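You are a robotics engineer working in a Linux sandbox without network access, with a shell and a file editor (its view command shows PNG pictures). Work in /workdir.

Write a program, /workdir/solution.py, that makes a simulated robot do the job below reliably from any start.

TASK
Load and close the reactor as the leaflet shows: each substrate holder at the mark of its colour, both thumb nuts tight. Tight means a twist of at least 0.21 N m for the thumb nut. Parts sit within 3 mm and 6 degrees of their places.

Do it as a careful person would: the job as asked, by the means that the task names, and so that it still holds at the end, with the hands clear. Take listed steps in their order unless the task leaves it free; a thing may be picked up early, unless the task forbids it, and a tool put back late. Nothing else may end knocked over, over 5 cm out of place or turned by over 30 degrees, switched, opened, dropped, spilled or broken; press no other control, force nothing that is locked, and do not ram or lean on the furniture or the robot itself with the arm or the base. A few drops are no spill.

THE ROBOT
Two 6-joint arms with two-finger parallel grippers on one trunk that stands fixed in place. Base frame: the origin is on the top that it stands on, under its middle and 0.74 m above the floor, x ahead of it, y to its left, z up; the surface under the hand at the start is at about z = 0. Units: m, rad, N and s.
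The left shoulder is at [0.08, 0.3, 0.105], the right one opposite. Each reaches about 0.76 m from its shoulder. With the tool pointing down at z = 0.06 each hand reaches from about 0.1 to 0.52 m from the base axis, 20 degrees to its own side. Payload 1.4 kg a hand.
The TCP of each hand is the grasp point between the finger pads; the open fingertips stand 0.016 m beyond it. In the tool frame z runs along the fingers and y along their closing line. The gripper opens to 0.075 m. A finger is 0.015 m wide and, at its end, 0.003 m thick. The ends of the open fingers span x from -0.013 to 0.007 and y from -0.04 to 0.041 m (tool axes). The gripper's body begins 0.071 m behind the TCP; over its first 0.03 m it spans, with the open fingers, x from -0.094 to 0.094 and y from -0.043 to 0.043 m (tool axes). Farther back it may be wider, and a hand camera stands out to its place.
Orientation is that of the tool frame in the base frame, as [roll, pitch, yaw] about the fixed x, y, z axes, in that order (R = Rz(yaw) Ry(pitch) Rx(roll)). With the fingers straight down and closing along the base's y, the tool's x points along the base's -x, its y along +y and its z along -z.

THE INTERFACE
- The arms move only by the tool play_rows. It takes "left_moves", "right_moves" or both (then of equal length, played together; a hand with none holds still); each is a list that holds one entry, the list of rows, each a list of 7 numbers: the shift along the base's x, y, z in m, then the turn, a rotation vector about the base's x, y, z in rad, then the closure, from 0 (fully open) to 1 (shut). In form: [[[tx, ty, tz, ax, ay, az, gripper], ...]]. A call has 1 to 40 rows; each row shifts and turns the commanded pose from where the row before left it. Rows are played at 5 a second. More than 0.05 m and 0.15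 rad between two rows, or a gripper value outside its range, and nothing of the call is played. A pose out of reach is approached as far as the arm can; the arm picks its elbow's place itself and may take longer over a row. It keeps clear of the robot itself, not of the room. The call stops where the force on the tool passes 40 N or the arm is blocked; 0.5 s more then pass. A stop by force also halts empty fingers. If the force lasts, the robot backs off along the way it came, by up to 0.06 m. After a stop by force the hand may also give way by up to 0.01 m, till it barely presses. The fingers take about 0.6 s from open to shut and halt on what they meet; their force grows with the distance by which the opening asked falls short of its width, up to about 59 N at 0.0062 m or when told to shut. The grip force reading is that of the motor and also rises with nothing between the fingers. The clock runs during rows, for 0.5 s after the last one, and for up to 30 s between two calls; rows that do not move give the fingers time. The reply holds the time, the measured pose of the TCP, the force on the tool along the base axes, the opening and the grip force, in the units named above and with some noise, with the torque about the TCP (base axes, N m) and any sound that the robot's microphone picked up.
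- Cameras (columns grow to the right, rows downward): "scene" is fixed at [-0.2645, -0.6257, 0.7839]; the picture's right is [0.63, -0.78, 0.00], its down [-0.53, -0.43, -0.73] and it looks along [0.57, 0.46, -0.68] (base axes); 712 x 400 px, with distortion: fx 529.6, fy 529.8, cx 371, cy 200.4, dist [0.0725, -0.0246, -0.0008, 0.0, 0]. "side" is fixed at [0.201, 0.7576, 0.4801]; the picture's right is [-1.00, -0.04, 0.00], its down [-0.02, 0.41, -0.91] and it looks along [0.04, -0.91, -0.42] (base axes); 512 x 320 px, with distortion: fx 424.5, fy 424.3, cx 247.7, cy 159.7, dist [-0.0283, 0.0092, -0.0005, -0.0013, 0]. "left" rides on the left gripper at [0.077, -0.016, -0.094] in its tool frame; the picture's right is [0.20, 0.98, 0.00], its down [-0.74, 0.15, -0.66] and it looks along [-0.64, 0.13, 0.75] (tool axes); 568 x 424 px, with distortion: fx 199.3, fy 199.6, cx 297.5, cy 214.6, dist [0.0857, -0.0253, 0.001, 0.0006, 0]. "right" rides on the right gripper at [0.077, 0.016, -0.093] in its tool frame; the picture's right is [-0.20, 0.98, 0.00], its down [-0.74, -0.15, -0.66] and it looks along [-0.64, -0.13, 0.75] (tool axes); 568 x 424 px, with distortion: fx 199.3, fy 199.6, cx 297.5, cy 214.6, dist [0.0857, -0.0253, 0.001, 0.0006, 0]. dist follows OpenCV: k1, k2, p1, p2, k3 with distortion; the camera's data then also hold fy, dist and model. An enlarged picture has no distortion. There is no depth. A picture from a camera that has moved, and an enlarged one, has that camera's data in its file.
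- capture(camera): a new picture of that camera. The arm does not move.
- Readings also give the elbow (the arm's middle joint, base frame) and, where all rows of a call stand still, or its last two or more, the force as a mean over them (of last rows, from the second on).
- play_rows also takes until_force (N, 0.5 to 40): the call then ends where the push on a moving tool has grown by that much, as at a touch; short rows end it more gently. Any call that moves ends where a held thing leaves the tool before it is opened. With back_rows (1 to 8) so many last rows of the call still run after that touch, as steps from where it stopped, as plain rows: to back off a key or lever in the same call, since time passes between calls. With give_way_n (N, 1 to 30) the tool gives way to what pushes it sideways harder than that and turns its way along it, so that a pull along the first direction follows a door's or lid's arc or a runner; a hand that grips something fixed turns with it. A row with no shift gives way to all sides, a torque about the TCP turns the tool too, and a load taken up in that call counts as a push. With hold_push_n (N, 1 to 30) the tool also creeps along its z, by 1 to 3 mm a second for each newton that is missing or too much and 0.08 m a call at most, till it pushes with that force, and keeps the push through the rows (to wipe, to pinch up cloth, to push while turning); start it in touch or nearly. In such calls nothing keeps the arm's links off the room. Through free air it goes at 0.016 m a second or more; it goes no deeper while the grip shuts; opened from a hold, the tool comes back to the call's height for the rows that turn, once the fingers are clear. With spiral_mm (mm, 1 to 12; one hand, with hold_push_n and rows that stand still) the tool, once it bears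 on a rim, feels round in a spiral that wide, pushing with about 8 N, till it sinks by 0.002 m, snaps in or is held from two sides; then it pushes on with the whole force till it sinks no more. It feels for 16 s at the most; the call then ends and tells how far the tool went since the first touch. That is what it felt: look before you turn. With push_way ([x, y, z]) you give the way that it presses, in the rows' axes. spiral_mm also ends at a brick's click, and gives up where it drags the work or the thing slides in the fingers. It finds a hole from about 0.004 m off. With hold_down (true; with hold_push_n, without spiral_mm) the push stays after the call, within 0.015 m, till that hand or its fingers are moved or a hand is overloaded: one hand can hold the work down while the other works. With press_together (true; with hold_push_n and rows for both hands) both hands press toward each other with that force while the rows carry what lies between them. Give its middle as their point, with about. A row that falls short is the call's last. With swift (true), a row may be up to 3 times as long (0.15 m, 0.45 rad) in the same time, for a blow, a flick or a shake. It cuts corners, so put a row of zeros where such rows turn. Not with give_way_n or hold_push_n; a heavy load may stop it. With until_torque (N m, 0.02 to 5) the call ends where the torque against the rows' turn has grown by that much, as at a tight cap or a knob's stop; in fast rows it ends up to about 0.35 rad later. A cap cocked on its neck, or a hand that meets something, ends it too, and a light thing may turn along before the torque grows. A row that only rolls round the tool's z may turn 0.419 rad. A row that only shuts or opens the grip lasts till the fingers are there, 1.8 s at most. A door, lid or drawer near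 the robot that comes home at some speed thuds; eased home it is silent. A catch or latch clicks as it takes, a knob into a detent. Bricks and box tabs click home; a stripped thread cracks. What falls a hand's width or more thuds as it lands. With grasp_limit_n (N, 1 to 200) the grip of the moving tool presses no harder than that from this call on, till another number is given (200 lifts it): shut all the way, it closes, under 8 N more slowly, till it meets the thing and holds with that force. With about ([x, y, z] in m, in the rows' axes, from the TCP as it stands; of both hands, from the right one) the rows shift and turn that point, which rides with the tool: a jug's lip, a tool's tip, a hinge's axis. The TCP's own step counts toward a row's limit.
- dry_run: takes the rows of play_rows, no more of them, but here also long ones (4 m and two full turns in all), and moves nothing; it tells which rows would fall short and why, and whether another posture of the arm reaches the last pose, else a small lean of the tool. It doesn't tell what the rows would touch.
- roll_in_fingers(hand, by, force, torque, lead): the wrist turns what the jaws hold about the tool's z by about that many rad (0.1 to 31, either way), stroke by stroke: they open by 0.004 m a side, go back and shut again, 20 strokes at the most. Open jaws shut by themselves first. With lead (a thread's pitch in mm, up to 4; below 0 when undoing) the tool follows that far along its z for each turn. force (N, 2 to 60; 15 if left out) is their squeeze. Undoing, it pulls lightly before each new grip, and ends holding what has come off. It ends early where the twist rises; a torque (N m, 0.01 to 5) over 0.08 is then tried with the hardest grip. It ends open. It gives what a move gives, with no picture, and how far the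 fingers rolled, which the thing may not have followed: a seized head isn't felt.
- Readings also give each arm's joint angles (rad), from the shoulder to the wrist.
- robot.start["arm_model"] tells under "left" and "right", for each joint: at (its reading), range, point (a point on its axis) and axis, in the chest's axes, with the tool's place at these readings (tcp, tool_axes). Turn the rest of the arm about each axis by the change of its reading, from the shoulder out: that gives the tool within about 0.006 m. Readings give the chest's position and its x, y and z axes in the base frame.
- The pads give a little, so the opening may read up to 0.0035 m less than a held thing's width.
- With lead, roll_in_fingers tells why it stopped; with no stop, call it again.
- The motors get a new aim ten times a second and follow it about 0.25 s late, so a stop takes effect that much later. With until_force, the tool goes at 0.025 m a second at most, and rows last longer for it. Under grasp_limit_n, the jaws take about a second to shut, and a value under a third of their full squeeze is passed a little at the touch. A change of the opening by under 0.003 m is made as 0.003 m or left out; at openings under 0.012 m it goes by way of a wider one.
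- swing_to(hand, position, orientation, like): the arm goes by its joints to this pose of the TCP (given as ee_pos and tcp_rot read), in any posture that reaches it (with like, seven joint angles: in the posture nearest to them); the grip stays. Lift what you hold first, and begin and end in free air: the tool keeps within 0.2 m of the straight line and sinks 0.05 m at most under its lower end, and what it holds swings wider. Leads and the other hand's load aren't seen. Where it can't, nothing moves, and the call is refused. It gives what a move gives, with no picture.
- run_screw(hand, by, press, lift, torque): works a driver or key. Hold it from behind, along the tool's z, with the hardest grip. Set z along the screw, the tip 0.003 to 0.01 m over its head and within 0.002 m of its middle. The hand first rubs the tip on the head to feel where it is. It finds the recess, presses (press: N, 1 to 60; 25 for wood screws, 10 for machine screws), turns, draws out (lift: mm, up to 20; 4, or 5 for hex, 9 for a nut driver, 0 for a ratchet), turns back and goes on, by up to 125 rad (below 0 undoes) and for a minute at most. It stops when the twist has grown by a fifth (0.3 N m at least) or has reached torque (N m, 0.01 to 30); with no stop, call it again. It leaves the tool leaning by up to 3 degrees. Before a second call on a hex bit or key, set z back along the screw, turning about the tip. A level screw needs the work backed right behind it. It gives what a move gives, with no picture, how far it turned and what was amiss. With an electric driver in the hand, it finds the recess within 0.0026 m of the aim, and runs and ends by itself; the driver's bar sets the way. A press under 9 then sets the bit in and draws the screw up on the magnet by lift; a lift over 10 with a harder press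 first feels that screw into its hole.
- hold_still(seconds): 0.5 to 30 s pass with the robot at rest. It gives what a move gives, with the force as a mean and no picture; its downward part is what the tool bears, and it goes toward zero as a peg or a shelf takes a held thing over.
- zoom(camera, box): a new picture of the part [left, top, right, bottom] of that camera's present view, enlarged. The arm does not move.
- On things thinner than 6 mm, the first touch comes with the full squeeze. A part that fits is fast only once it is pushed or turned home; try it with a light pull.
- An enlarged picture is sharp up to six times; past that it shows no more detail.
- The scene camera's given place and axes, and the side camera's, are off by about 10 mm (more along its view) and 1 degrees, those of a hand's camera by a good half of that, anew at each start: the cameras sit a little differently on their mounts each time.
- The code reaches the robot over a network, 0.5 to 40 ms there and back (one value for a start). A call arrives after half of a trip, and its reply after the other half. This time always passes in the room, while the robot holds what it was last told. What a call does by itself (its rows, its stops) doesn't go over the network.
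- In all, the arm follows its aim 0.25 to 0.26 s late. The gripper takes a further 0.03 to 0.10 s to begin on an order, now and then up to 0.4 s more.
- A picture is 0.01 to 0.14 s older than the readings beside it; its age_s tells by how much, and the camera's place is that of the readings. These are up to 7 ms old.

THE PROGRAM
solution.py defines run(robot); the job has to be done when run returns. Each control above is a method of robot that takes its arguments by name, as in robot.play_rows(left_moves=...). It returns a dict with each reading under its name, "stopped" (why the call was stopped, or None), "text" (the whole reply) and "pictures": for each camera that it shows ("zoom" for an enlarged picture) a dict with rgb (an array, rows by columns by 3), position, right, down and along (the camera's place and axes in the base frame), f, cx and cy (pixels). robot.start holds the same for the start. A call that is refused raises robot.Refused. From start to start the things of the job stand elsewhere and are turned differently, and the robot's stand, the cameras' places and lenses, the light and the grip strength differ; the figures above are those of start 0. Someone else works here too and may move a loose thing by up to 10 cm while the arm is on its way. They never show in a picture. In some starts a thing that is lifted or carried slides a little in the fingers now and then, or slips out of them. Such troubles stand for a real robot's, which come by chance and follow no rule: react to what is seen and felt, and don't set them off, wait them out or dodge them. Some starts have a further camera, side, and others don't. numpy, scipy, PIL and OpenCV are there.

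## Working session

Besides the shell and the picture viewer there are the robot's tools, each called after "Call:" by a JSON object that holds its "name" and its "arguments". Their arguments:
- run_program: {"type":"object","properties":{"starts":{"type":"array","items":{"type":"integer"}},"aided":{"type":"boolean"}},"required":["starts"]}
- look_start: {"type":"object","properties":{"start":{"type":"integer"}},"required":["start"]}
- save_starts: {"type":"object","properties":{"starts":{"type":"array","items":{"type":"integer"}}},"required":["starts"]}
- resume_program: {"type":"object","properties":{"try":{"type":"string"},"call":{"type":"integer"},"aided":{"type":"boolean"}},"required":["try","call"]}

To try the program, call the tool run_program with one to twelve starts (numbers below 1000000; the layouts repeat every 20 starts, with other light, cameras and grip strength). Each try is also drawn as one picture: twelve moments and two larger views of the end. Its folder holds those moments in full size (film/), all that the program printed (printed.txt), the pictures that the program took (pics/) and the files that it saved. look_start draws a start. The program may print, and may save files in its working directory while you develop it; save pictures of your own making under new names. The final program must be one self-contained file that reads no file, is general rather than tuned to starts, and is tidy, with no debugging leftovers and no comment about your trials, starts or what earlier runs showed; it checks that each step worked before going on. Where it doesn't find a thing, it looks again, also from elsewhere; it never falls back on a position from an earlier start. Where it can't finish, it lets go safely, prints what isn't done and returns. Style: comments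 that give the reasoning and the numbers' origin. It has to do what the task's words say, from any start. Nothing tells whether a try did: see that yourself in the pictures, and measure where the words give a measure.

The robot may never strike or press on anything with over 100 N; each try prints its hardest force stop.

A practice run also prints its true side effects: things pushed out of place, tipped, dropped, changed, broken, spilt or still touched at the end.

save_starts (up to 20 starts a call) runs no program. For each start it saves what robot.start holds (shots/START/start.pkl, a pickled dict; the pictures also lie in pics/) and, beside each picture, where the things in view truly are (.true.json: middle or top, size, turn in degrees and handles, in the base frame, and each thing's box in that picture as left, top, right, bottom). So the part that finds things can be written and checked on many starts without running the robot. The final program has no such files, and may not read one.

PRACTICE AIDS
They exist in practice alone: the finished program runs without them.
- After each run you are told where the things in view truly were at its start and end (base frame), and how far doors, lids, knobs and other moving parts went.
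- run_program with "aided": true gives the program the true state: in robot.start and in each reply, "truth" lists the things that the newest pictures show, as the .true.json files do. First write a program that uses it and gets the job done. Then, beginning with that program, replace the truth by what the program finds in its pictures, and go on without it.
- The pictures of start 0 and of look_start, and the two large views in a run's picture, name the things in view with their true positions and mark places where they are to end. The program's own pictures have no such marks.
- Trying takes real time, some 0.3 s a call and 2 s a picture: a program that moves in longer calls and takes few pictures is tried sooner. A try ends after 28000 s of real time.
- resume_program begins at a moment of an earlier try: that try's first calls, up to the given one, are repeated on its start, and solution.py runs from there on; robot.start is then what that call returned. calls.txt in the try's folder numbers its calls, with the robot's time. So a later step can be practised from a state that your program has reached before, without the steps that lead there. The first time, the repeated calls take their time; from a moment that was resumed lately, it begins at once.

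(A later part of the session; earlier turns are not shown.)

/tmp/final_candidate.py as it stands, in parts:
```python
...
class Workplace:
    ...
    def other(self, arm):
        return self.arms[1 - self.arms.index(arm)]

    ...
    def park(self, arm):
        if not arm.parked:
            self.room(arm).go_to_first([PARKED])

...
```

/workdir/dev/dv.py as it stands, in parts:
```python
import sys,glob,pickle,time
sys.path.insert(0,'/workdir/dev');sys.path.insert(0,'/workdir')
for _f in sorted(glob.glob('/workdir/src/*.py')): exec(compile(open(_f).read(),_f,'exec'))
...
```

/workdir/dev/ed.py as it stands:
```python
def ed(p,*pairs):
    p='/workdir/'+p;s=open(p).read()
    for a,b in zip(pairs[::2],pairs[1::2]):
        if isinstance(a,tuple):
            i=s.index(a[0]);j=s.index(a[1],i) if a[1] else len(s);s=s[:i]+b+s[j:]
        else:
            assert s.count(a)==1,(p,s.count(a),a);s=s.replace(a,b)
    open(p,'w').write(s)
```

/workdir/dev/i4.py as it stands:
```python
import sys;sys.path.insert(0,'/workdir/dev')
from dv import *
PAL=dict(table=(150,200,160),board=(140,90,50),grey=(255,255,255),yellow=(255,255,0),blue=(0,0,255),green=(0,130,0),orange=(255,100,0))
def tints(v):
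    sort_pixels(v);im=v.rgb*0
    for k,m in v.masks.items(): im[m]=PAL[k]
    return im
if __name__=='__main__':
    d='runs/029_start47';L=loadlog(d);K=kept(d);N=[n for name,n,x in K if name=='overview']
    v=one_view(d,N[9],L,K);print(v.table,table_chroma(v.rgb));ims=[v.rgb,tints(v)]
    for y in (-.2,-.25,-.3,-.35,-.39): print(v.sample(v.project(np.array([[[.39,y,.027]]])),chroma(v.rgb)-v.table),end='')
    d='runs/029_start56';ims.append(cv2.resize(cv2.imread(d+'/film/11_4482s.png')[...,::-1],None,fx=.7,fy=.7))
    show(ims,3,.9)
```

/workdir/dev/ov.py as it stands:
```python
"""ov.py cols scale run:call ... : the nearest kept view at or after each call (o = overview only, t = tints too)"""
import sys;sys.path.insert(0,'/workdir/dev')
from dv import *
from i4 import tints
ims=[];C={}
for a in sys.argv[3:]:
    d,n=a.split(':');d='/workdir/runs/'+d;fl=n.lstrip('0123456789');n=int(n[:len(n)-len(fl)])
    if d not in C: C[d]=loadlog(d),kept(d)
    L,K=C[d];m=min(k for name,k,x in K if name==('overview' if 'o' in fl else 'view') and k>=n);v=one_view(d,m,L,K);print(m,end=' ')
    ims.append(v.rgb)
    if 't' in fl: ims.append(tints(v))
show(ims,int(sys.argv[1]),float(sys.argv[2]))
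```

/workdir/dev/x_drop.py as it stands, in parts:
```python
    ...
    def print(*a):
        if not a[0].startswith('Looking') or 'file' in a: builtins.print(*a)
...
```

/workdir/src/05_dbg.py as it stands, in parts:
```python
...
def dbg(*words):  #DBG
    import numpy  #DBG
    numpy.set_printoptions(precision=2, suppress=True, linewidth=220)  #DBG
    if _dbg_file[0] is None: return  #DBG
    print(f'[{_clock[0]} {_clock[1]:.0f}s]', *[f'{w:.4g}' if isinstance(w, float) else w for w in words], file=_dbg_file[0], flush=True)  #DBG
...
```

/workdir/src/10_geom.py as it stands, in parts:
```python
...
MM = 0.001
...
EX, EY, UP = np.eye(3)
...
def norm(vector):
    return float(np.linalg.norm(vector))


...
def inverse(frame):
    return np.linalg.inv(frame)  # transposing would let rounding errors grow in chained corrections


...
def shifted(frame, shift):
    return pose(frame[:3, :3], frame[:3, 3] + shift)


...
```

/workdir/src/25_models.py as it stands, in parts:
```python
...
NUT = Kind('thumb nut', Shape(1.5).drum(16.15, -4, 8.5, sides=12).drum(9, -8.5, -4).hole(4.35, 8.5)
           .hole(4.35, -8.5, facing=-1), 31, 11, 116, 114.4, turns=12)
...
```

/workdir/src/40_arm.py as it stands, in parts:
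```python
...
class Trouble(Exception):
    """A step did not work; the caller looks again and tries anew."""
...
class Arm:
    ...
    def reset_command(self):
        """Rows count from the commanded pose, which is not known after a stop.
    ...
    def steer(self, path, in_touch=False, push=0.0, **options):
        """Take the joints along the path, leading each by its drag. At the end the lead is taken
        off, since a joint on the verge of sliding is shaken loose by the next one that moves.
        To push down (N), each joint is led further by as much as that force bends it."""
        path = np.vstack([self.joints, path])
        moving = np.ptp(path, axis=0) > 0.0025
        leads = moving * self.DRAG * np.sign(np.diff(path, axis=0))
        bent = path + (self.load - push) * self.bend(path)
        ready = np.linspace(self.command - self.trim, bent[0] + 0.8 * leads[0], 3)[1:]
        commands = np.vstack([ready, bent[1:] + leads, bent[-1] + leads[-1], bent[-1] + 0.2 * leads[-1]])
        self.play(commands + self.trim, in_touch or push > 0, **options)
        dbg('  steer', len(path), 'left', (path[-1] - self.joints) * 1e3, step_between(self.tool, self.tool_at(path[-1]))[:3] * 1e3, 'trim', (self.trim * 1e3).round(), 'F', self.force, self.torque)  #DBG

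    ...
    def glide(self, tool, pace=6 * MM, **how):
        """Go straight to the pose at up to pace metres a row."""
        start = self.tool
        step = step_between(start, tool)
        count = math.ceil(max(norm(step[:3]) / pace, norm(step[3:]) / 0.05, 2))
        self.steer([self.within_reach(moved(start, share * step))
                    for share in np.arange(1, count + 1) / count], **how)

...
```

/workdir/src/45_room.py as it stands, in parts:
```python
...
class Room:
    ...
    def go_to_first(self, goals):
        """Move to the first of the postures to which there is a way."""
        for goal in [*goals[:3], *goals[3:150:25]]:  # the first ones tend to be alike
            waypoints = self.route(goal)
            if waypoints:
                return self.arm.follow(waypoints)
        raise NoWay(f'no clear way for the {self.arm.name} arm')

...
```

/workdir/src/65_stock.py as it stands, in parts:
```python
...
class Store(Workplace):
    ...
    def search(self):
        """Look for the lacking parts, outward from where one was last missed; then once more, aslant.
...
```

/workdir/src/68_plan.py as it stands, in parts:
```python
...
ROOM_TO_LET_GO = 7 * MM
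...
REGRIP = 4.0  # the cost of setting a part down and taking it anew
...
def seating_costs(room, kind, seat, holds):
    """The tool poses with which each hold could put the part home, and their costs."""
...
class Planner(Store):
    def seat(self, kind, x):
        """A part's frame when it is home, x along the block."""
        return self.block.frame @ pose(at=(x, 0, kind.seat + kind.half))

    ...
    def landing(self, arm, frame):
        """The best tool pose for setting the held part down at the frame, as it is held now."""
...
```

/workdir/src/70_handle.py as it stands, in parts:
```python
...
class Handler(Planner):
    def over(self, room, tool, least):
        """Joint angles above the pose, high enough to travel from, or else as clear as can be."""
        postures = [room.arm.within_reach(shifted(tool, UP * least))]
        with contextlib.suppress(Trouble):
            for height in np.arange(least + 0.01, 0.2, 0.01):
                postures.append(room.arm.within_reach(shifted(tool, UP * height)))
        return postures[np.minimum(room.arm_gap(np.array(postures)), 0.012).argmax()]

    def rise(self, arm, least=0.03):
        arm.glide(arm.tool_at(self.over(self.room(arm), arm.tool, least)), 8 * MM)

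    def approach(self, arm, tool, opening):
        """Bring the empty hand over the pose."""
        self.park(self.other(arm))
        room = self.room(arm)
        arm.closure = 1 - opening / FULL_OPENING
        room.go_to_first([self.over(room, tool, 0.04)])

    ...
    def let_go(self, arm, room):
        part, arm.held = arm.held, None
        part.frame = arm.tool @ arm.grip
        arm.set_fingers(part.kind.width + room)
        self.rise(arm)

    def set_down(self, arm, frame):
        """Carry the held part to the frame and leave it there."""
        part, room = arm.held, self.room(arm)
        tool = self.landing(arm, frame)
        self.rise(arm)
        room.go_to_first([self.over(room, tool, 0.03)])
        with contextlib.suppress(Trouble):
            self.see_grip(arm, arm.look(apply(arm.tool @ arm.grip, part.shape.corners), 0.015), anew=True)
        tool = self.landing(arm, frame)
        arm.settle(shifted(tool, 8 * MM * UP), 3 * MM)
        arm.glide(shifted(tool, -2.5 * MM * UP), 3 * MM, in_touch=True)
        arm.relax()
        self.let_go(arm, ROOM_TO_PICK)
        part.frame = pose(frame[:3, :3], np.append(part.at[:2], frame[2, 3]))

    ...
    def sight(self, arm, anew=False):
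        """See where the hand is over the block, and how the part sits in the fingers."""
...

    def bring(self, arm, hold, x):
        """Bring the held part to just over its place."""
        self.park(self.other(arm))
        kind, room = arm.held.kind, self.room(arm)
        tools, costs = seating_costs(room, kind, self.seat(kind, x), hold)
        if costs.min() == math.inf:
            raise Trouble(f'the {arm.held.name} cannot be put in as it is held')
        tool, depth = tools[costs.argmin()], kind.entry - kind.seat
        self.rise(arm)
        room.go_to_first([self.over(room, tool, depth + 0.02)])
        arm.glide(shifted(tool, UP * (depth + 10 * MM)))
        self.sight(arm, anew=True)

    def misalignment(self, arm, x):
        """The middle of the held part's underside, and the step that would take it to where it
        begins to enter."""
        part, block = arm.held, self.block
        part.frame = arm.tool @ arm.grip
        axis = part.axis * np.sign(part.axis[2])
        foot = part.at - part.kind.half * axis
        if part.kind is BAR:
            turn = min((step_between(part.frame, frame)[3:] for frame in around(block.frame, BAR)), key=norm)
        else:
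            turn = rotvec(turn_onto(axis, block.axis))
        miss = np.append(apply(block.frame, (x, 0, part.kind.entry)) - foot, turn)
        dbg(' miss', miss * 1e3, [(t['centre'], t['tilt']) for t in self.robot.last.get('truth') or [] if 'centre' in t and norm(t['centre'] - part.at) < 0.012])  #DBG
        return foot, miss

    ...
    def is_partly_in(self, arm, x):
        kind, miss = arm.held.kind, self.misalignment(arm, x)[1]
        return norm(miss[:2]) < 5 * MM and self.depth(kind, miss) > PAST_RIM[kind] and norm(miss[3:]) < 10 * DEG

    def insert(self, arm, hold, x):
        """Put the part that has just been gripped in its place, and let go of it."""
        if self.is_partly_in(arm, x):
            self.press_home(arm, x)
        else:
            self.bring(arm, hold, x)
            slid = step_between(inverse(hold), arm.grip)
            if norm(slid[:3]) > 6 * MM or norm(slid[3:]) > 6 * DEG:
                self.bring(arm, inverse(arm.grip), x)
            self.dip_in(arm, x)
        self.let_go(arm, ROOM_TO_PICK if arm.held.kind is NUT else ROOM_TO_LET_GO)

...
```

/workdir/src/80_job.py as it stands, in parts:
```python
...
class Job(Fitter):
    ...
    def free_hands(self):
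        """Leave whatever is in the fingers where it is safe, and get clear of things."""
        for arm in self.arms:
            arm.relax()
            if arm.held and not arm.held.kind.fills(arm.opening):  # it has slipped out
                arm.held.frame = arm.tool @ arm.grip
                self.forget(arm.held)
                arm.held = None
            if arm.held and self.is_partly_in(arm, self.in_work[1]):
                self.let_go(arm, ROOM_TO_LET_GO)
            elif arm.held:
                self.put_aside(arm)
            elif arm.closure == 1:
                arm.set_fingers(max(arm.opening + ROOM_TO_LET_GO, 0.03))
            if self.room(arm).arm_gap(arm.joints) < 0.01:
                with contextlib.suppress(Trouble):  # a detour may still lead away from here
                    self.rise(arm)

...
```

View /workdir/pics/m.png

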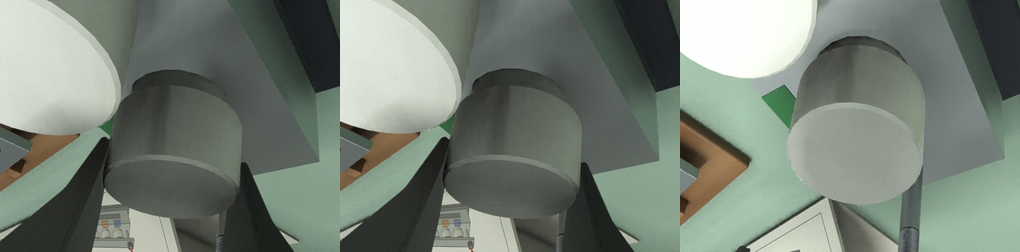

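```bash
cd /workdir; grep -n "SEAT lid\|plan lid\|DIP" runs/035_start156/dbg.txt | cut -c1-130 | tail -13; a=$(grep -n "plan lid" runs/035_start156/dbg.txt | head -1 | cut -d: -f1); b=$(grep -n "SEAT lid" runs/035_start156/dbg.txt | sed -n 2p | cut -d: -f1); sed -n ${a},${b}p runs/035_start156/dbg.txt | grep -v "bearings\|NUDGE\|steer 6\|pick\|grip 0" | cut -c1-175 | tail -52
```

```text
600:[515 948s] plan lid left cost 1.226 end 0 lean 10 None
649:[549 998s] DIP 0
670:[565 1016s] SEAT lid 0.9522 -0.4939 [ 0.37  0.38 -0.49  3.69 -1.03 -0.87]
673:[567 1020s] plan lid left cost 3.103 end 0 lean -25 None
723:[596 1075s] DIP 0
752:[610 1093s] DIP 1
778:[629 1115s] SEAT lid 0.9123 0.7733 [ 0.43  0.58  0.77  0.99 -2.77 52.9 ]
827:[661 1169s] DIP 0
954:[772 1336s] DIP 0
1036:[843 1436s] DIP 0
1098:[893 1502s] DIP 0
1124:[908 1516s] DIP 1
1257:[1007 1756s] DIP 0
[500 929s]  miss [-0.11  0.5   4.63 -5.88 -6.64  0.  ] []
[500 929s] PUSH 5
[501 934s]   steer 17 left [  0.34   7.62 -13.96   8.62  -0.37   5.38] [ 0.73 -1.24  0.62] trim [ -1. -12.  13.  -7.   1.  -3.] F [0.4 2.  3.4] [-0.1   0.06  0.  ]
[503 934s]  miss [0.47 0.05 6.64 6.04 2.57 0.  ] []
[503 934s] PUSH 10
[504 939s]   steer 17 left [-1.09  7.41 -6.64  7.57  5.67  7.88] [ 1.17  0.81 -1.41] trim [ -1. -12.  13.  -7.   1.  -3.] F [ 1.7 -1.8 10.7] [-0.02  0.12 -0.03]
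[506 939s]  miss [ 0.68  0.45  6.8  12.73  0.59  0.  ] []
[507 940s]   steer 2 left [2. 3. 0. 2. 3. 0.] [-0.61  0.28 -1.3 ] trim [ -1. -12.  13.  -7.   1.  -3.] F [ 0.6 -0.7  0.2] [-0.02  0.02 -0.02]
[510 942s]   fingers 0.051 0.0508
[511 945s]   steer 8 left [ 1.43  7.37 -6.06 -0.31 -0.    1.43] [ 0.48 -1.54 -1.3 ] trim [-1. -7.  8. -7.  1. -3.] F [-1.6  2.9 -2.5] [-0.01 -0.05 -0.04]
[513 945s] SEAT lid 0.9417 -0.3755 [-0.24 -0.15 -0.38 -4.11 -0.49 26.92]
[515 948s]   drop -1.115 [0. 0. 0.]
[515 948s] inspected lid [412.58 161.16  20.55] [-0.  0.  1.] 0.9865
[515 948s] plan lid left cost 1.226 end 0 lean 10 None
[519 962s]   steer 7 left [-3.11 -2.76 -1.93 -2.71 -5.66 -0.57] [ 1.1  -0.41  1.01] trim [-1. -8. 11. -9. -3. -4.] F [-1.2  0.6  0.7] [0.   0.01 0.02]
[521 964s]   steer 5 left [-2.59 -0.02 -4.78  2.81  1.41 -1.67] [1.25 0.6  1.25] trim [-1. -8.  7. -7. -2. -4.] F [ 0.9 -1.   0.5] [ 0.   -0.01  0.  ]
[522 966s]   steer 3 left [-0.59 -0.02 -4.78  0.81  1.41 -1.67] [ 1.35 -0.36  1.22] trim [-1. -8.  4. -7. -2. -4.] F [-0.5  0.3 -0.3] [-0.05  0.02 -0.03]
[523 968s]   steer 3 left [-2.59 -0.02  4.22  2.81  1.41 -1.67] [-1.06  2.14 -0.84] trim [-1. -8.  7. -7. -2. -4.] F [-1.2 -0.2 -0.3] [0.01 0.   0.  ]
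[524 970s]   steer 3 left [-2.59 -0.02 -1.78 -1.19  1.41 -1.67] [1.26 0.6  0.52] trim [-1. -8.  6. -7. -2. -4.] F [ 0.3  0.  -0.7] [-0.01 -0.01  0.03]
[525 971s]   fingers 0 0.043
[525 971s] gripped 0.043 [ 1.23  0.89 -0.31 -2.66  1.05 -1.37]
[525 971s]  miss [ -78.13 -211.17   65.34   -0.93   -2.24    0.  ] []
[526 973s]   steer 5 left [-0.6  -1.52 -5.1   5.52  0.02  1.4 ] [0.22 0.09 1.8 ] trim [-1. -9.  2. -3. -2. -4.] F [ 1.2 -0.2 -0.5] [0.08 0.02 0.01]
[530 979s]  miss [ -4.18   1.31 -16.6    1.11   5.54   0.  ] []
[531 981s]   steer 3 left [ -0.42  -0.21 -12.31   7.83  -1.16  -1.12] [ 0.39 -0.82  3.16] trim [ -0. -13.   8.  -6.   1.  -3.] F [ 0.  -0.5 -0.7] [ 0.04 -0.02  0.02]
[533 981s]  miss [ 0.47 -0.91 -2.42  6.8  15.09  0.  ] []
[534 983s]   steer 3 left [-4.33  2.62  2.3  -4.81 -3.22  0.93] [ 1.39  0.42 -1.85] trim [ -3. -12.  10. -10.  -2.  -2.] F [-2.9  5.9 -2.9] [-0.05 -0.03 -0.01]
[536 983s]  miss [ 0.85  0.68 -9.1   4.56  2.28  0.  ] []
[537 986s]  miss [-1.03 -0.4  -9.96  3.02  9.42  0.  ] []
[538 988s]  miss [ -0.56   0.69 -10.38   8.03   6.44  -0.  ] []
[539 990s]   steer 3 left [ 1.77 -6.32  8.2  -0.12  0.12 -0.13] [-1.43  1.05  0.49] trim [ -3. -16.  15. -11.  -3.  -2.] F [ 1.4 -1.6 -0.7] [ 0.02 -0.04  0.01]
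[541 990s]  miss [-0.21  2.61 -4.89  7.6  10.14  0.  ] []
[542 992s]  miss [ 0.34  1.49 -5.18  1.14 12.25  0.  ] []
[543 995s]  miss [ 2.07  0.04 -2.82 -6.8   7.98  0.  ] []
[544 997s]   steer 3 left [ -1.77   0.18 -14.23   7.18  -1.6    0.66] [ 1.07 -0.98  3.5 ] trim [ -5. -16.   5.  -1.   0.  -2.] F [ 1.4 -5.4  1. ] [ 0.05 -0.05  0.02]
[546 997s]  miss [ 1.27 -0.72 -1.81 17.7   6.07  0.  ] []
[547 998s]   steer 3 left [  1.51   2.25  13.07 -12.36   1.1   -2.67] [-0.26 -0.46 -4.17] trim [ -5. -14.  15. -10.   1.  -2.] F [-0.1  0.2 -0.3] [0.01 0.01 0.  ]
[549 998s]  miss [ -0.15  -0.21 -10.    14.07   7.12   0.  ] []
[549 998s]  miss [ -0.15  -0.21 -10.    14.07   7.12   0.  ] []
[549 998s] DIP 0
[550 1001s]   steer 4 left [  0.     5.66 -11.     7.     0.    -2.  ] [ 0.38 -0.73  0.41] trim [ -5. -14.  15. -10.   1.  -2.] F [-1.9  3.4 -1.6] [0.02 0.   0.02]
[552 1001s]  miss [ -0.03  -1.22   6.65 -18.84 -13.42  -0.  ] []
[552 1001s] PUSH 5
[553 1005s]   steer 17 left [-1.65  6.18 -5.61  6.72  2.87  7.61] [ 0.69  1.3  -0.98] trim [ -5. -14.  15. -10.   1.  -2.] F [-1.3  0.7  4.5] [ 0.08  0.04 -0.02]
[555 1005s]  miss [-0.58 -0.89  7.12  6.56  9.35  0.  ] []
[555 1005s] PUSH 10
[556 1010s]   steer 17 left [-2.04  3.32 -1.86  1.44 -0.15  2.88] [ 0.69  0.63 -0.91] trim [ -5. -14.  15. -10.   1.  -2.] F [-0.4 -1.6  9.1] [-0.05 -0.07 -0.03]
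[558 1010s]  miss [-0.71 -0.41  7.26  0.11  4.08  0.  ] []
[559 1012s]   steer 2 left [  1.   2.   2.   0. -10.   0.] [-1.94 -0.58 -2.08] trim [ -5. -14.  15. -10.   1.  -2.] F [ 0.6  0.  -0.8] [ 0.   -0.06 -0.02]
[562 1013s]   fingers 0.051 0.051
[563 1016s]   steer 8 left [ 1.14 -6.56 12.28 -0.17 -0.07  0.11] [-1.52  1.71 -0.4 ] trim [ -5. -19.  23. -10.   1.  -2.] F [ 0.3 -0.5  0.5] [0.01 0.01 0.02]
[565 1016s] SEAT lid 0.9522 -0.4939 [ 0.37  0.38 -0.49  3.69 -1.03 -0.87]
```

```bash
cd /workdir; python dev/ov.py 3 0.6 035_start156:529 035_start156:548 035_start156:560 035_start156:564 035_start156:580 035_start156:628
```

```text
529 548 560 564 581 628 
```

View /workdir/pics/m.png

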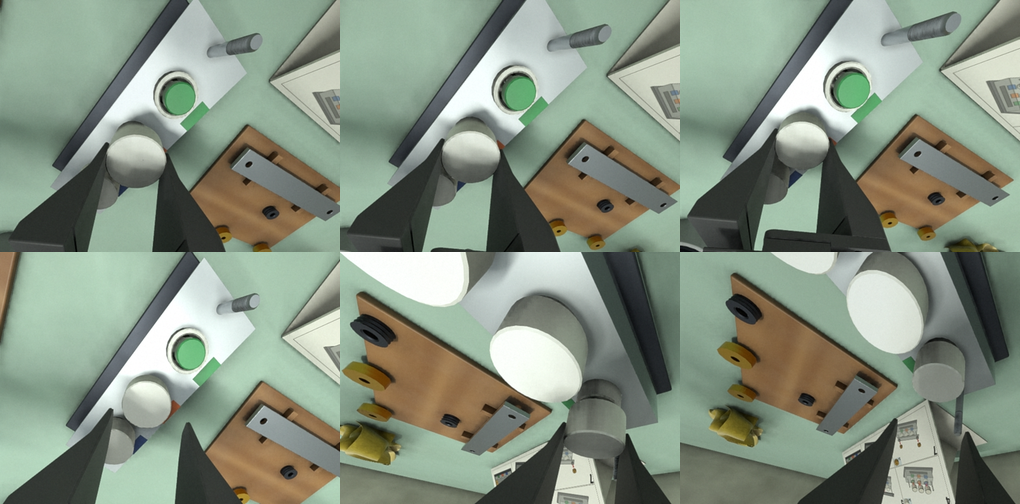

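```bash
cd /workdir; python dev/ov.py 2 0.8 035_start156:564 035_start156:566 035_start156:646 035_start156:631;  awk -F'[][ ]' '$2>=575 && $2<=601' runs/035_start156/dbg.txt | grep "steer\|bearings" | cut -c1-175
```

```text
564 567 646 632 [575 1041s]   steer 5 left [  1.52   6.53 -14.65   6.91  -0.05  -0.52] [ 2.47 -0.79  1.99] trim [-7.  2. -6. -2.  1. -7.] F [-0.7 -0.7 -0.9] [ 0.   -0.03  0.02]
[577 1049s]   steer 7 left [ -0.34 -10.21   9.28  -2.63  -1.01   3.56] [-1.06  0.9   2.01] trim [ -5. -12.   9. -10.  -0.  -5.] F [ 3.2 -3.2  0.9] [0.01 0.05 0.03]
[579 1049s] bearings left 0.8015 [ -1.11  -0.97   0.15 -11.98  -0.65  -5.61]
[580 1052s]   steer 3 left [ 2.59  0.88  4.35 -9.33 -1.13  0.43] [-0.18 -1.92 -1.26] trim [ -5. -11.  12. -17.  -1.  -5.] F [-1.2 -0.6 -0.3] [0.03 0.   0.03]
[582 1052s] bearings left 0.7676 [ 0.84 -0.02 -0.25 -6.25  1.38  7.19]
[583 1055s]   steer 6 left [ 1.    2.    5.   -0.08 -0.59  2.  ] [-1.17  0.37 -2.47] trim [ -5. -11.  12. -17.  -1.  -5.] F [-0.6 -1.2 -0.7] [ 0.   -0.01  0.05]
[584 1057s]   steer 3 left [-1.49 -5.24  2.26  2.24 -2.3   1.54] [-0.5   0.89  1.63] trim [ -5. -15.  14. -15.  -2.  -5.] F [-3.3  3.6 -3. ] [ 0.01 -0.07  0.01]
[586 1057s] bearings left 0.7521 [ 0.48  0.97  0.47  3.11 -1.05 -0.38]
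[587 1059s]   steer 6 left [0.   0.   0.   3.77 2.43 3.  ] [-0.4   0.85 -0.21] trim [ -5. -15.  14. -13.  -1.  -5.] F [-0.3  0.7 -1.2] [-0.02  0.04 -0.01]
[588 1061s]   steer 6 left [ 2.    0.   -9.    0.78  8.55  2.  ] [ 1.46 -1.12  2.7 ] trim [ -5. -15.  14. -12.   5.  -5.] F [-0.3  0.6 -2.7] [-0.01  0.    0.02]
[589 1063s]   steer 3 left [-0.52 -3.42  1.39  3.83  1.49  1.18] [-0.49  1.17  0.94] trim [ -5. -17.  14.  -9.   5.  -5.] F [ 2.  -2.5  0.8] [0.03 0.03 0.01]
[591 1063s] bearings left 0.7592 [ 0.53 -0.45  0.23 -2.3  -1.38 -0.68]
[592 1066s]   steer 6 left [-2.    0.    0.   -5.71 -3.05  0.  ] [ 1.26 -0.7   0.34] trim [ -5. -17.  14. -13.   3.  -5.] F [-4.4  4.3 -2.4] [-0.08 -0.01 -0.04]
[593 1068s]   steer 6 left [ 2.    0.    2.   -5.75  3.88  1.  ] [ 0.37 -0.92 -0.31] trim [ -5. -17.  14. -17.   6.  -5.] F [ 3.1 -3.6  0.5] [0.05 0.   0.  ]
[594 1070s]   steer 6 left [ 2.    0.    1.    7.04 -3.41  2.  ] [-2.48  0.3  -0.74] trim [ -5. -17.  14. -12.   3.  -5.] F [ 0.9 -3.1  0.6] [0.02 0.03 0.02]
[595 1073s]   steer 6 left [ 2.    0.    0.   -7.97 -2.02  2.  ] [ 0.26 -2.34  0.42] trim [ -5. -17.  14. -18.   2.  -5.] F [-0.1 -0.8 -0.7] [ 0.03  0.04 -0.01]
[596 1075s]   steer 6 left [ 1.    2.    2.   -3.07  3.36  2.  ] [ 0.2  -0.19 -1.38] trim [ -5. -17.  14. -20.   4.  -5.] F [ 2.7 -3.5  0.4] [0.07 0.03 0.03]
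[597 1077s]   steer 4 left [ 0.   10.56  2.    9.    0.    0.  ] [-1.81  2.12 -6.  ] trim [ -5. -17.  14. -20.   4.  -5.] F [ 1.8 -1.1  1. ] [ 0.01  0.   -0.01]
[599 1077s] bearings left 0.7883 [-0.92  0.12 -0.43  1.72  2.26 -0.67]
[600 1079s]   steer 3 left [ 1.13  4.23 -2.45  3.99 -2.27  0.55] [-0.98 -0.3  -1.45] trim [ -5. -17.  14. -20.   4.  -5.] F [-1.7  1.5 -1.6] [-0.03  0.04  0.02]
```

View /workdir/pics/m.png

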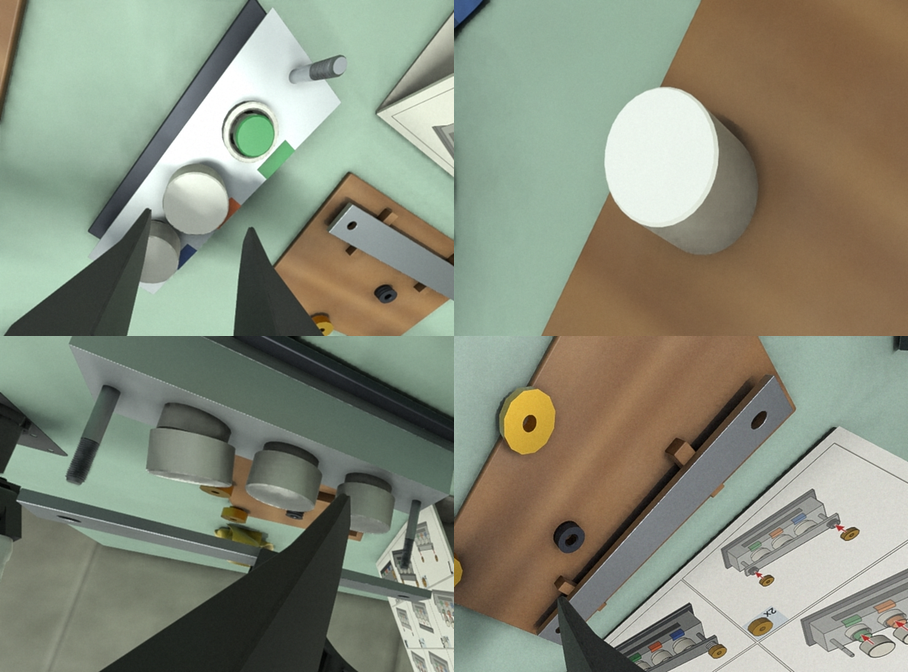

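```bash
cd /workdir; python - <<'E'
import re,glob,numpy as np
z=[];big=[]
for d in glob.glob('runs/03[345]_start*'):
    L=open(d+'/dbg.txt').read().split('\n');g=False
    for l in L:
        if 'gripped' in l: g=True
        m=re.search(r'steer (\d+) left \[([^\]]*)\] \[([^\]]*)\]',l)
        if m:
            j=np.array(m.group(2).split(),float)
            if abs(j).max()>100: big.append((d[-12:],l[:110]))
            if g: z.append((float(m.group(3).split()[2]),d[-12:],l[:12]));g=False
z.sort();print(len(z),z[-8:])
for b in big: print(b)
E
python - <<'E'
import sys; sys.path.insert(0,'/workdir/dev')
from ed import ed
ed('src/70_handle.py',
"""    def approach(self, arm, tool, opening):""",
"""    def lift(self, arm):
        \"\"\"Raise the held part. One that does not come even half the way is caught, and is let go of.\"\"\"
        part, height = arm.held, arm.tool[2, 3]
        self.rise(arm)
        if arm.tool[2, 3] - height < 0.015:
            arm.reset_command()
            self.let_go(arm, ROOM_TO_LET_GO)
            raise Trouble(f'the {part.name} is caught')

    def approach(self, arm, tool, opening):""",
"""        tool = self.landing(arm, frame)
        self.rise(arm)
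""","""        tool = self.landing(arm, frame)
        self.lift(arm)
""",
("    def bring(self, arm, hold, x):","    def misalignment"),
"""    def bring(self, arm, hold, x, most=math.inf):
        \"\"\"Bring the held part to just over its place. Returns the posture's cost, which has to be under most.\"\"\"
        self.park(self.other(arm))
        kind, room = arm.held.kind, self.room(arm)
        tools, costs = seating_costs(room, kind, self.seat(kind, x), hold)
        dbg('bring', costs.min(), most)  #DBG
        if costs.min() >= most:
            raise Trouble(f'the {arm.held.name} cannot be put in as it is held')
        tool, depth = tools[costs.argmin()], kind.entry - kind.seat
        self.lift(arm)
        room.go_to_first([self.over(room, tool, depth + 0.02)])
        arm.glide(shifted(tool, UP * (depth + 10 * MM)))
        self.sight(arm, anew=True)
        return costs.min()

""",
"""            self.bring(arm, hold, x)
""","""            cost = self.bring(arm, hold, x)
""",
"""                self.bring(arm, inverse(arm.grip), x)
""","""                self.bring(arm, inverse(arm.grip), x, cost + 1.5 * REGRIP)  # or else it is better taken anew
""",
"""    def insert(self, arm, hold, x):""",
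"""    def is_on_tip(self, arm, x):
        \"\"\"Whether the hand holds a nut on its stud's tip, where its thread may have caught.\"\"\"
        miss = self.misalignment(arm, x)[1]
        return arm.held.kind is NUT and norm(miss[:2]) < 2.2 * MM and miss[2] > -1.5 * MM

    def insert(self, arm, hold, x):""")
ed('src/80_job.py',
"""            if arm.held and self.is_partly_in(arm, self.in_work[1]):
""","""            if arm.held and (self.is_partly_in(arm, self.in_work[1]) or self.is_on_tip(arm, self.in_work[1])):
""")
ed('src/40_arm.py',
"""        path = np.vstack([self.joints, path])
        moving =""","""        if np.abs(self.command - self.joints).max() > 0.25:  # no push bends a joint so far: rows fell short
            self.reset_command()
        path = np.vstack([self.joints, path])
        moving =""")
E
```

```text
590 [(7.8, '033_start117', '[805 1450s] '), (8.03, '035_start156', '[427 791s]  '), (8.76, '035_start151', '[742 1211s] '), (9.35, '035_start151', '[857 1423s] '), (10.12, '033_start111', '[624 1076s] '), (13.98, '035_start150', '[673 1182s] '), (14.39, '033_start110', '[690 1263s] '), (14.99, '035_start158', '[674 1114s] ')]
('035_start147', '[850 1415s]   steer 21 left [  14.23   71.75 -139.16  113.2    58.26   -4.5 ] [3.33 2.18 3.42] trim [ -8. -42.')
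('035_start147', '[854 1428s]   steer 21 left [  17.26   83.13 -150.19  126.84   72.26  -24.48] [4.13 3.25 0.87] trim [-10. -50.')
('035_start147', '[858 1442s]   steer 21 left [  19.28   84.52 -137.23  113.48   74.27  -15.46] [ 4.07  2.6  -2.99] trim [-12. -')
('035_start147', '[862 1456s]   steer 21 left [  19.3    94.92 -146.29  123.14   72.27  -20.43] [ 4.02  2.36 -4.9 ] trim [-13. -')
('035_start147', '[866 1469s]   steer 21 left [  21.32   88.32 -144.37  120.79   76.27  -18.41] [ 3.74  2.2  -2.84] trim [-14. -')
('035_start147', '[870 1482s]   steer 21 left [  21.34   84.74 -147.46  125.46   77.27  -20.39] [ 3.39  2.57 -0.68] trim [-14. -')
('035_start147', '[874 1496s]   steer 21 left [  17.36   89.16 -137.56  115.13   70.28  -17.36] [ 4.28  2.73 -4.6 ] trim [-13. -')
('035_start147', '[878 1510s]   steer 21 left [  21.38   92.59 -142.68  119.81   76.28  -20.34] [ 3.97  2.11 -4.98] trim [-15. -')
('035_start147', '[883 1523s]   steer 3 left [  -2.54   73.32 -100.42  107.91    2.94  -11.14] [ 0.51  2.3  -5.23] trim [-16. -4')
('035_start147', '[884 1525s]   steer 3 left [   0.16   80.89 -113.03  120.52   12.67  -12.38] [ 0.88  2.63 -5.27] trim [-16. -4')
('035_start147', '[885 1526s]   steer 3 left [   4.82   85.86 -121.43  125.38   23.93  -15.87] [ 1.48  2.18 -5.2 ] trim [-16. -4')
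('035_start147', '[886 1528s]   steer 3 left [   8.     85.22 -121.86  123.34   34.34  -12.92] [ 1.68  2.27 -5.09] trim [-16. -4')
('035_start147', '[887 1530s]   steer 3 left [  12.18   94.02 -137.61  133.9    47.34   -8.36] [ 2.14  2.17 -5.07] trim [-16. -4')
('035_start147', '[888 1532s]   steer 3 left [  12.73   93.29 -140.12  129.09   52.11  -12.31] [ 3.15  2.25 -4.35] trim [-16. -4')
('035_start147', '[889 1533s]   steer 3 left [  17.89   97.12 -149.09  131.42   65.46  -17.07] [ 3.36  2.14 -4.52] trim [-16. -4')
('035_start147', '[890 1535s]   steer 2 left [  21.41   88.03 -138.81  113.49   79.28    2.69] [ 3.79  2.42 -4.13] trim [-16. -4')
('035_start147', '[899 1553s]   steer 3 left [ -3.99  70.7  -94.57 101.17  -2.91  -3.03] [ 0.17  1.72 -5.57] trim [-18. -50.  50')
('035_start147', '[900 1555s]   steer 3 left [   0.47   76.38 -106.44  112.28    8.48   -3.82] [ 0.43  1.51 -4.85] trim [-18. -5')
('035_start147', '[901 1557s]   steer 3 left [   2.93   82.44 -114.98  120.62   15.45   -8.53] [ 0.75  1.65 -5.27] trim [-18. -5')
('035_start147', '[902 1559s]   steer 3 left [   3.05   81.88 -114.24  120.24   19.68  -12.76] [ 1.09  2.39 -5.4 ] trim [-18. -5')
('035_start147', '[903 1560s]   steer 3 left [   7.43   90.7  -130.37  134.05   31.83  -17.97] [ 1.62  2.36 -5.17] trim [-18. -5')
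('035_start147', '[904 1562s]   steer 3 left [  10.6    88.93 -130.65  127.74   45.41   -7.23] [ 2.46  2.35 -4.54] trim [-18. -5')
('035_start147', '[905 1564s]   steer 3 left [  14.98   94.58 -140.41  130.57   54.76   -5.05] [ 2.79  1.67 -4.71] trim [-18. -5')
('035_start147', '[906 1566s]   steer 3 left [  17.86   91.7  -136.19  123.29   64.87   -8.13] [ 2.8   2.25 -5.39] trim [-18. -5')
('035_start147', '[907 1567s]   steer 3 left [  22.43   94.47 -147.95  123.18   77.28   -3.29] [ 3.4   1.85 -4.41] trim [-18. -5')
('035_start158', '[785 1257s]   steer 5 left [ -1.73 -39.   -45.34 150.99  -9.56  15.97] [-24.71 -22.14  22.8 ] trim [  0. -27. ')
('035_start158', '[984 1646s]   steer 12 left [ -27.52  120.72 -140.05   78.58  -17.11  352.24] [ 1.27  0.84 -0.59] trim [ 5. -4')
('035_start158', '[985 1648s]   steer 2 left [  -1.  114. -117.   71.   -1.  296.] [ 0.96  1.28 -1.55] trim [ 5. -4. -3. -4.  8.')
```

```bash
cd /workdir && ls && wc -l src/*.py && cat build.sh && grep -n "def lift" -A 32 src/70_handle.py
```

```text
__pycache__
build.sh
dev
lay.py
mont.py
pics
runs
shots
solution.py
src
start0
    14 src/00_head.py
    28 src/05_dbg.py
    87 src/10_geom.py
   128 src/20_shape.py
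    82 src/25_models.py
   219 src/30_fit.py
   396 src/40_arm.py
    96 src/45_room.py
    75 src/50_see.py
   199 src/55_recognise.py
   189 src/60_survey.py
   245 src/65_stock.py
   154 src/68_plan.py
   371 src/70_handle.py
    81 src/75_nuts.py
   161 src/80_job.py
  2525 total
#!/bin/bash
# ./build.sh final | ./build.sh [extra files appended after src]
cd /workdir
if [ "$1" = final ]; then cat src/*.py | grep -v '#DBG$' > solution.py; else cat src/*.py "$@" > solution.py; fi
python -m py_compile solution.py && wc -l solution.py
22:    def lift(self, arm):
23-        """Raise the held part. One that does not come even half the way is caught, and is let go of."""
24-        part, height = arm.held, arm.tool[2, 3]
25-        self.rise(arm)
26-        if arm.tool[2, 3] - height < 0.015:
27-            arm.reset_command()
28-            self.let_go(arm, ROOM_TO_LET_GO)
29-            raise Trouble(f'the {part.name} is caught')
30-
31-    def approach(self, arm, tool, opening):
32-        """Bring the empty hand over the pose."""
33-        self.park(self.other(arm))
34-        room = self.room(arm)
35-        arm.closure = 1 - opening / FULL_OPENING
36-        room.go_to_first([self.over(room, tool, 0.04)])
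37-
38-    def pick(self, arm, part, hold, opening):
39-        """Come down on the part in two stages, looking before each, and grip it."""
40-        kind, tool = part.kind, part.frame @ hold
41-        deeper = 1.5 * MM * min(sum(norm((tool - failed)[:3, 3]) < 0.02 for failed in self.failed_picks), 2)
42-        self.failed_picks.append(tool)
43-        self.approach(arm, part.frame @ hold, opening)
44-        for gone in self.forget_gone(sort_pixels(arm.look(part.corners, 0.09)), part.at, 0.1):
45-            raise Trouble(f'the {gone.name} has been moved')
46-        fingers = apply(part.frame @ hold, hand_shape(opening).corners)
47-        height = part.corners[:, 2].max() - fingers[:, 2].min() + 5 * MM
48-        for doubt, above, tolerance in ((8 * MM, height, 2.5 * MM), (2 * MM, 0.0, 1.5 * MM)):
49-            view = arm.look(part.corners, 0.02)
50-            before = part.frame  #DBG
51-            share = refit([view], part, leeway([doubt, doubt, 1 * MM], [0.005, 0.005, 0.02]), 5 * MM,
52-                          [view.hand] + self.bodies([part]), good=0.9)
53-            dbg('pick', part.name, share, step_between(before, part.frame) * 1e3)  #DBG
54-            keep('pick', (kind.name, part.frame))  #DBG
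```

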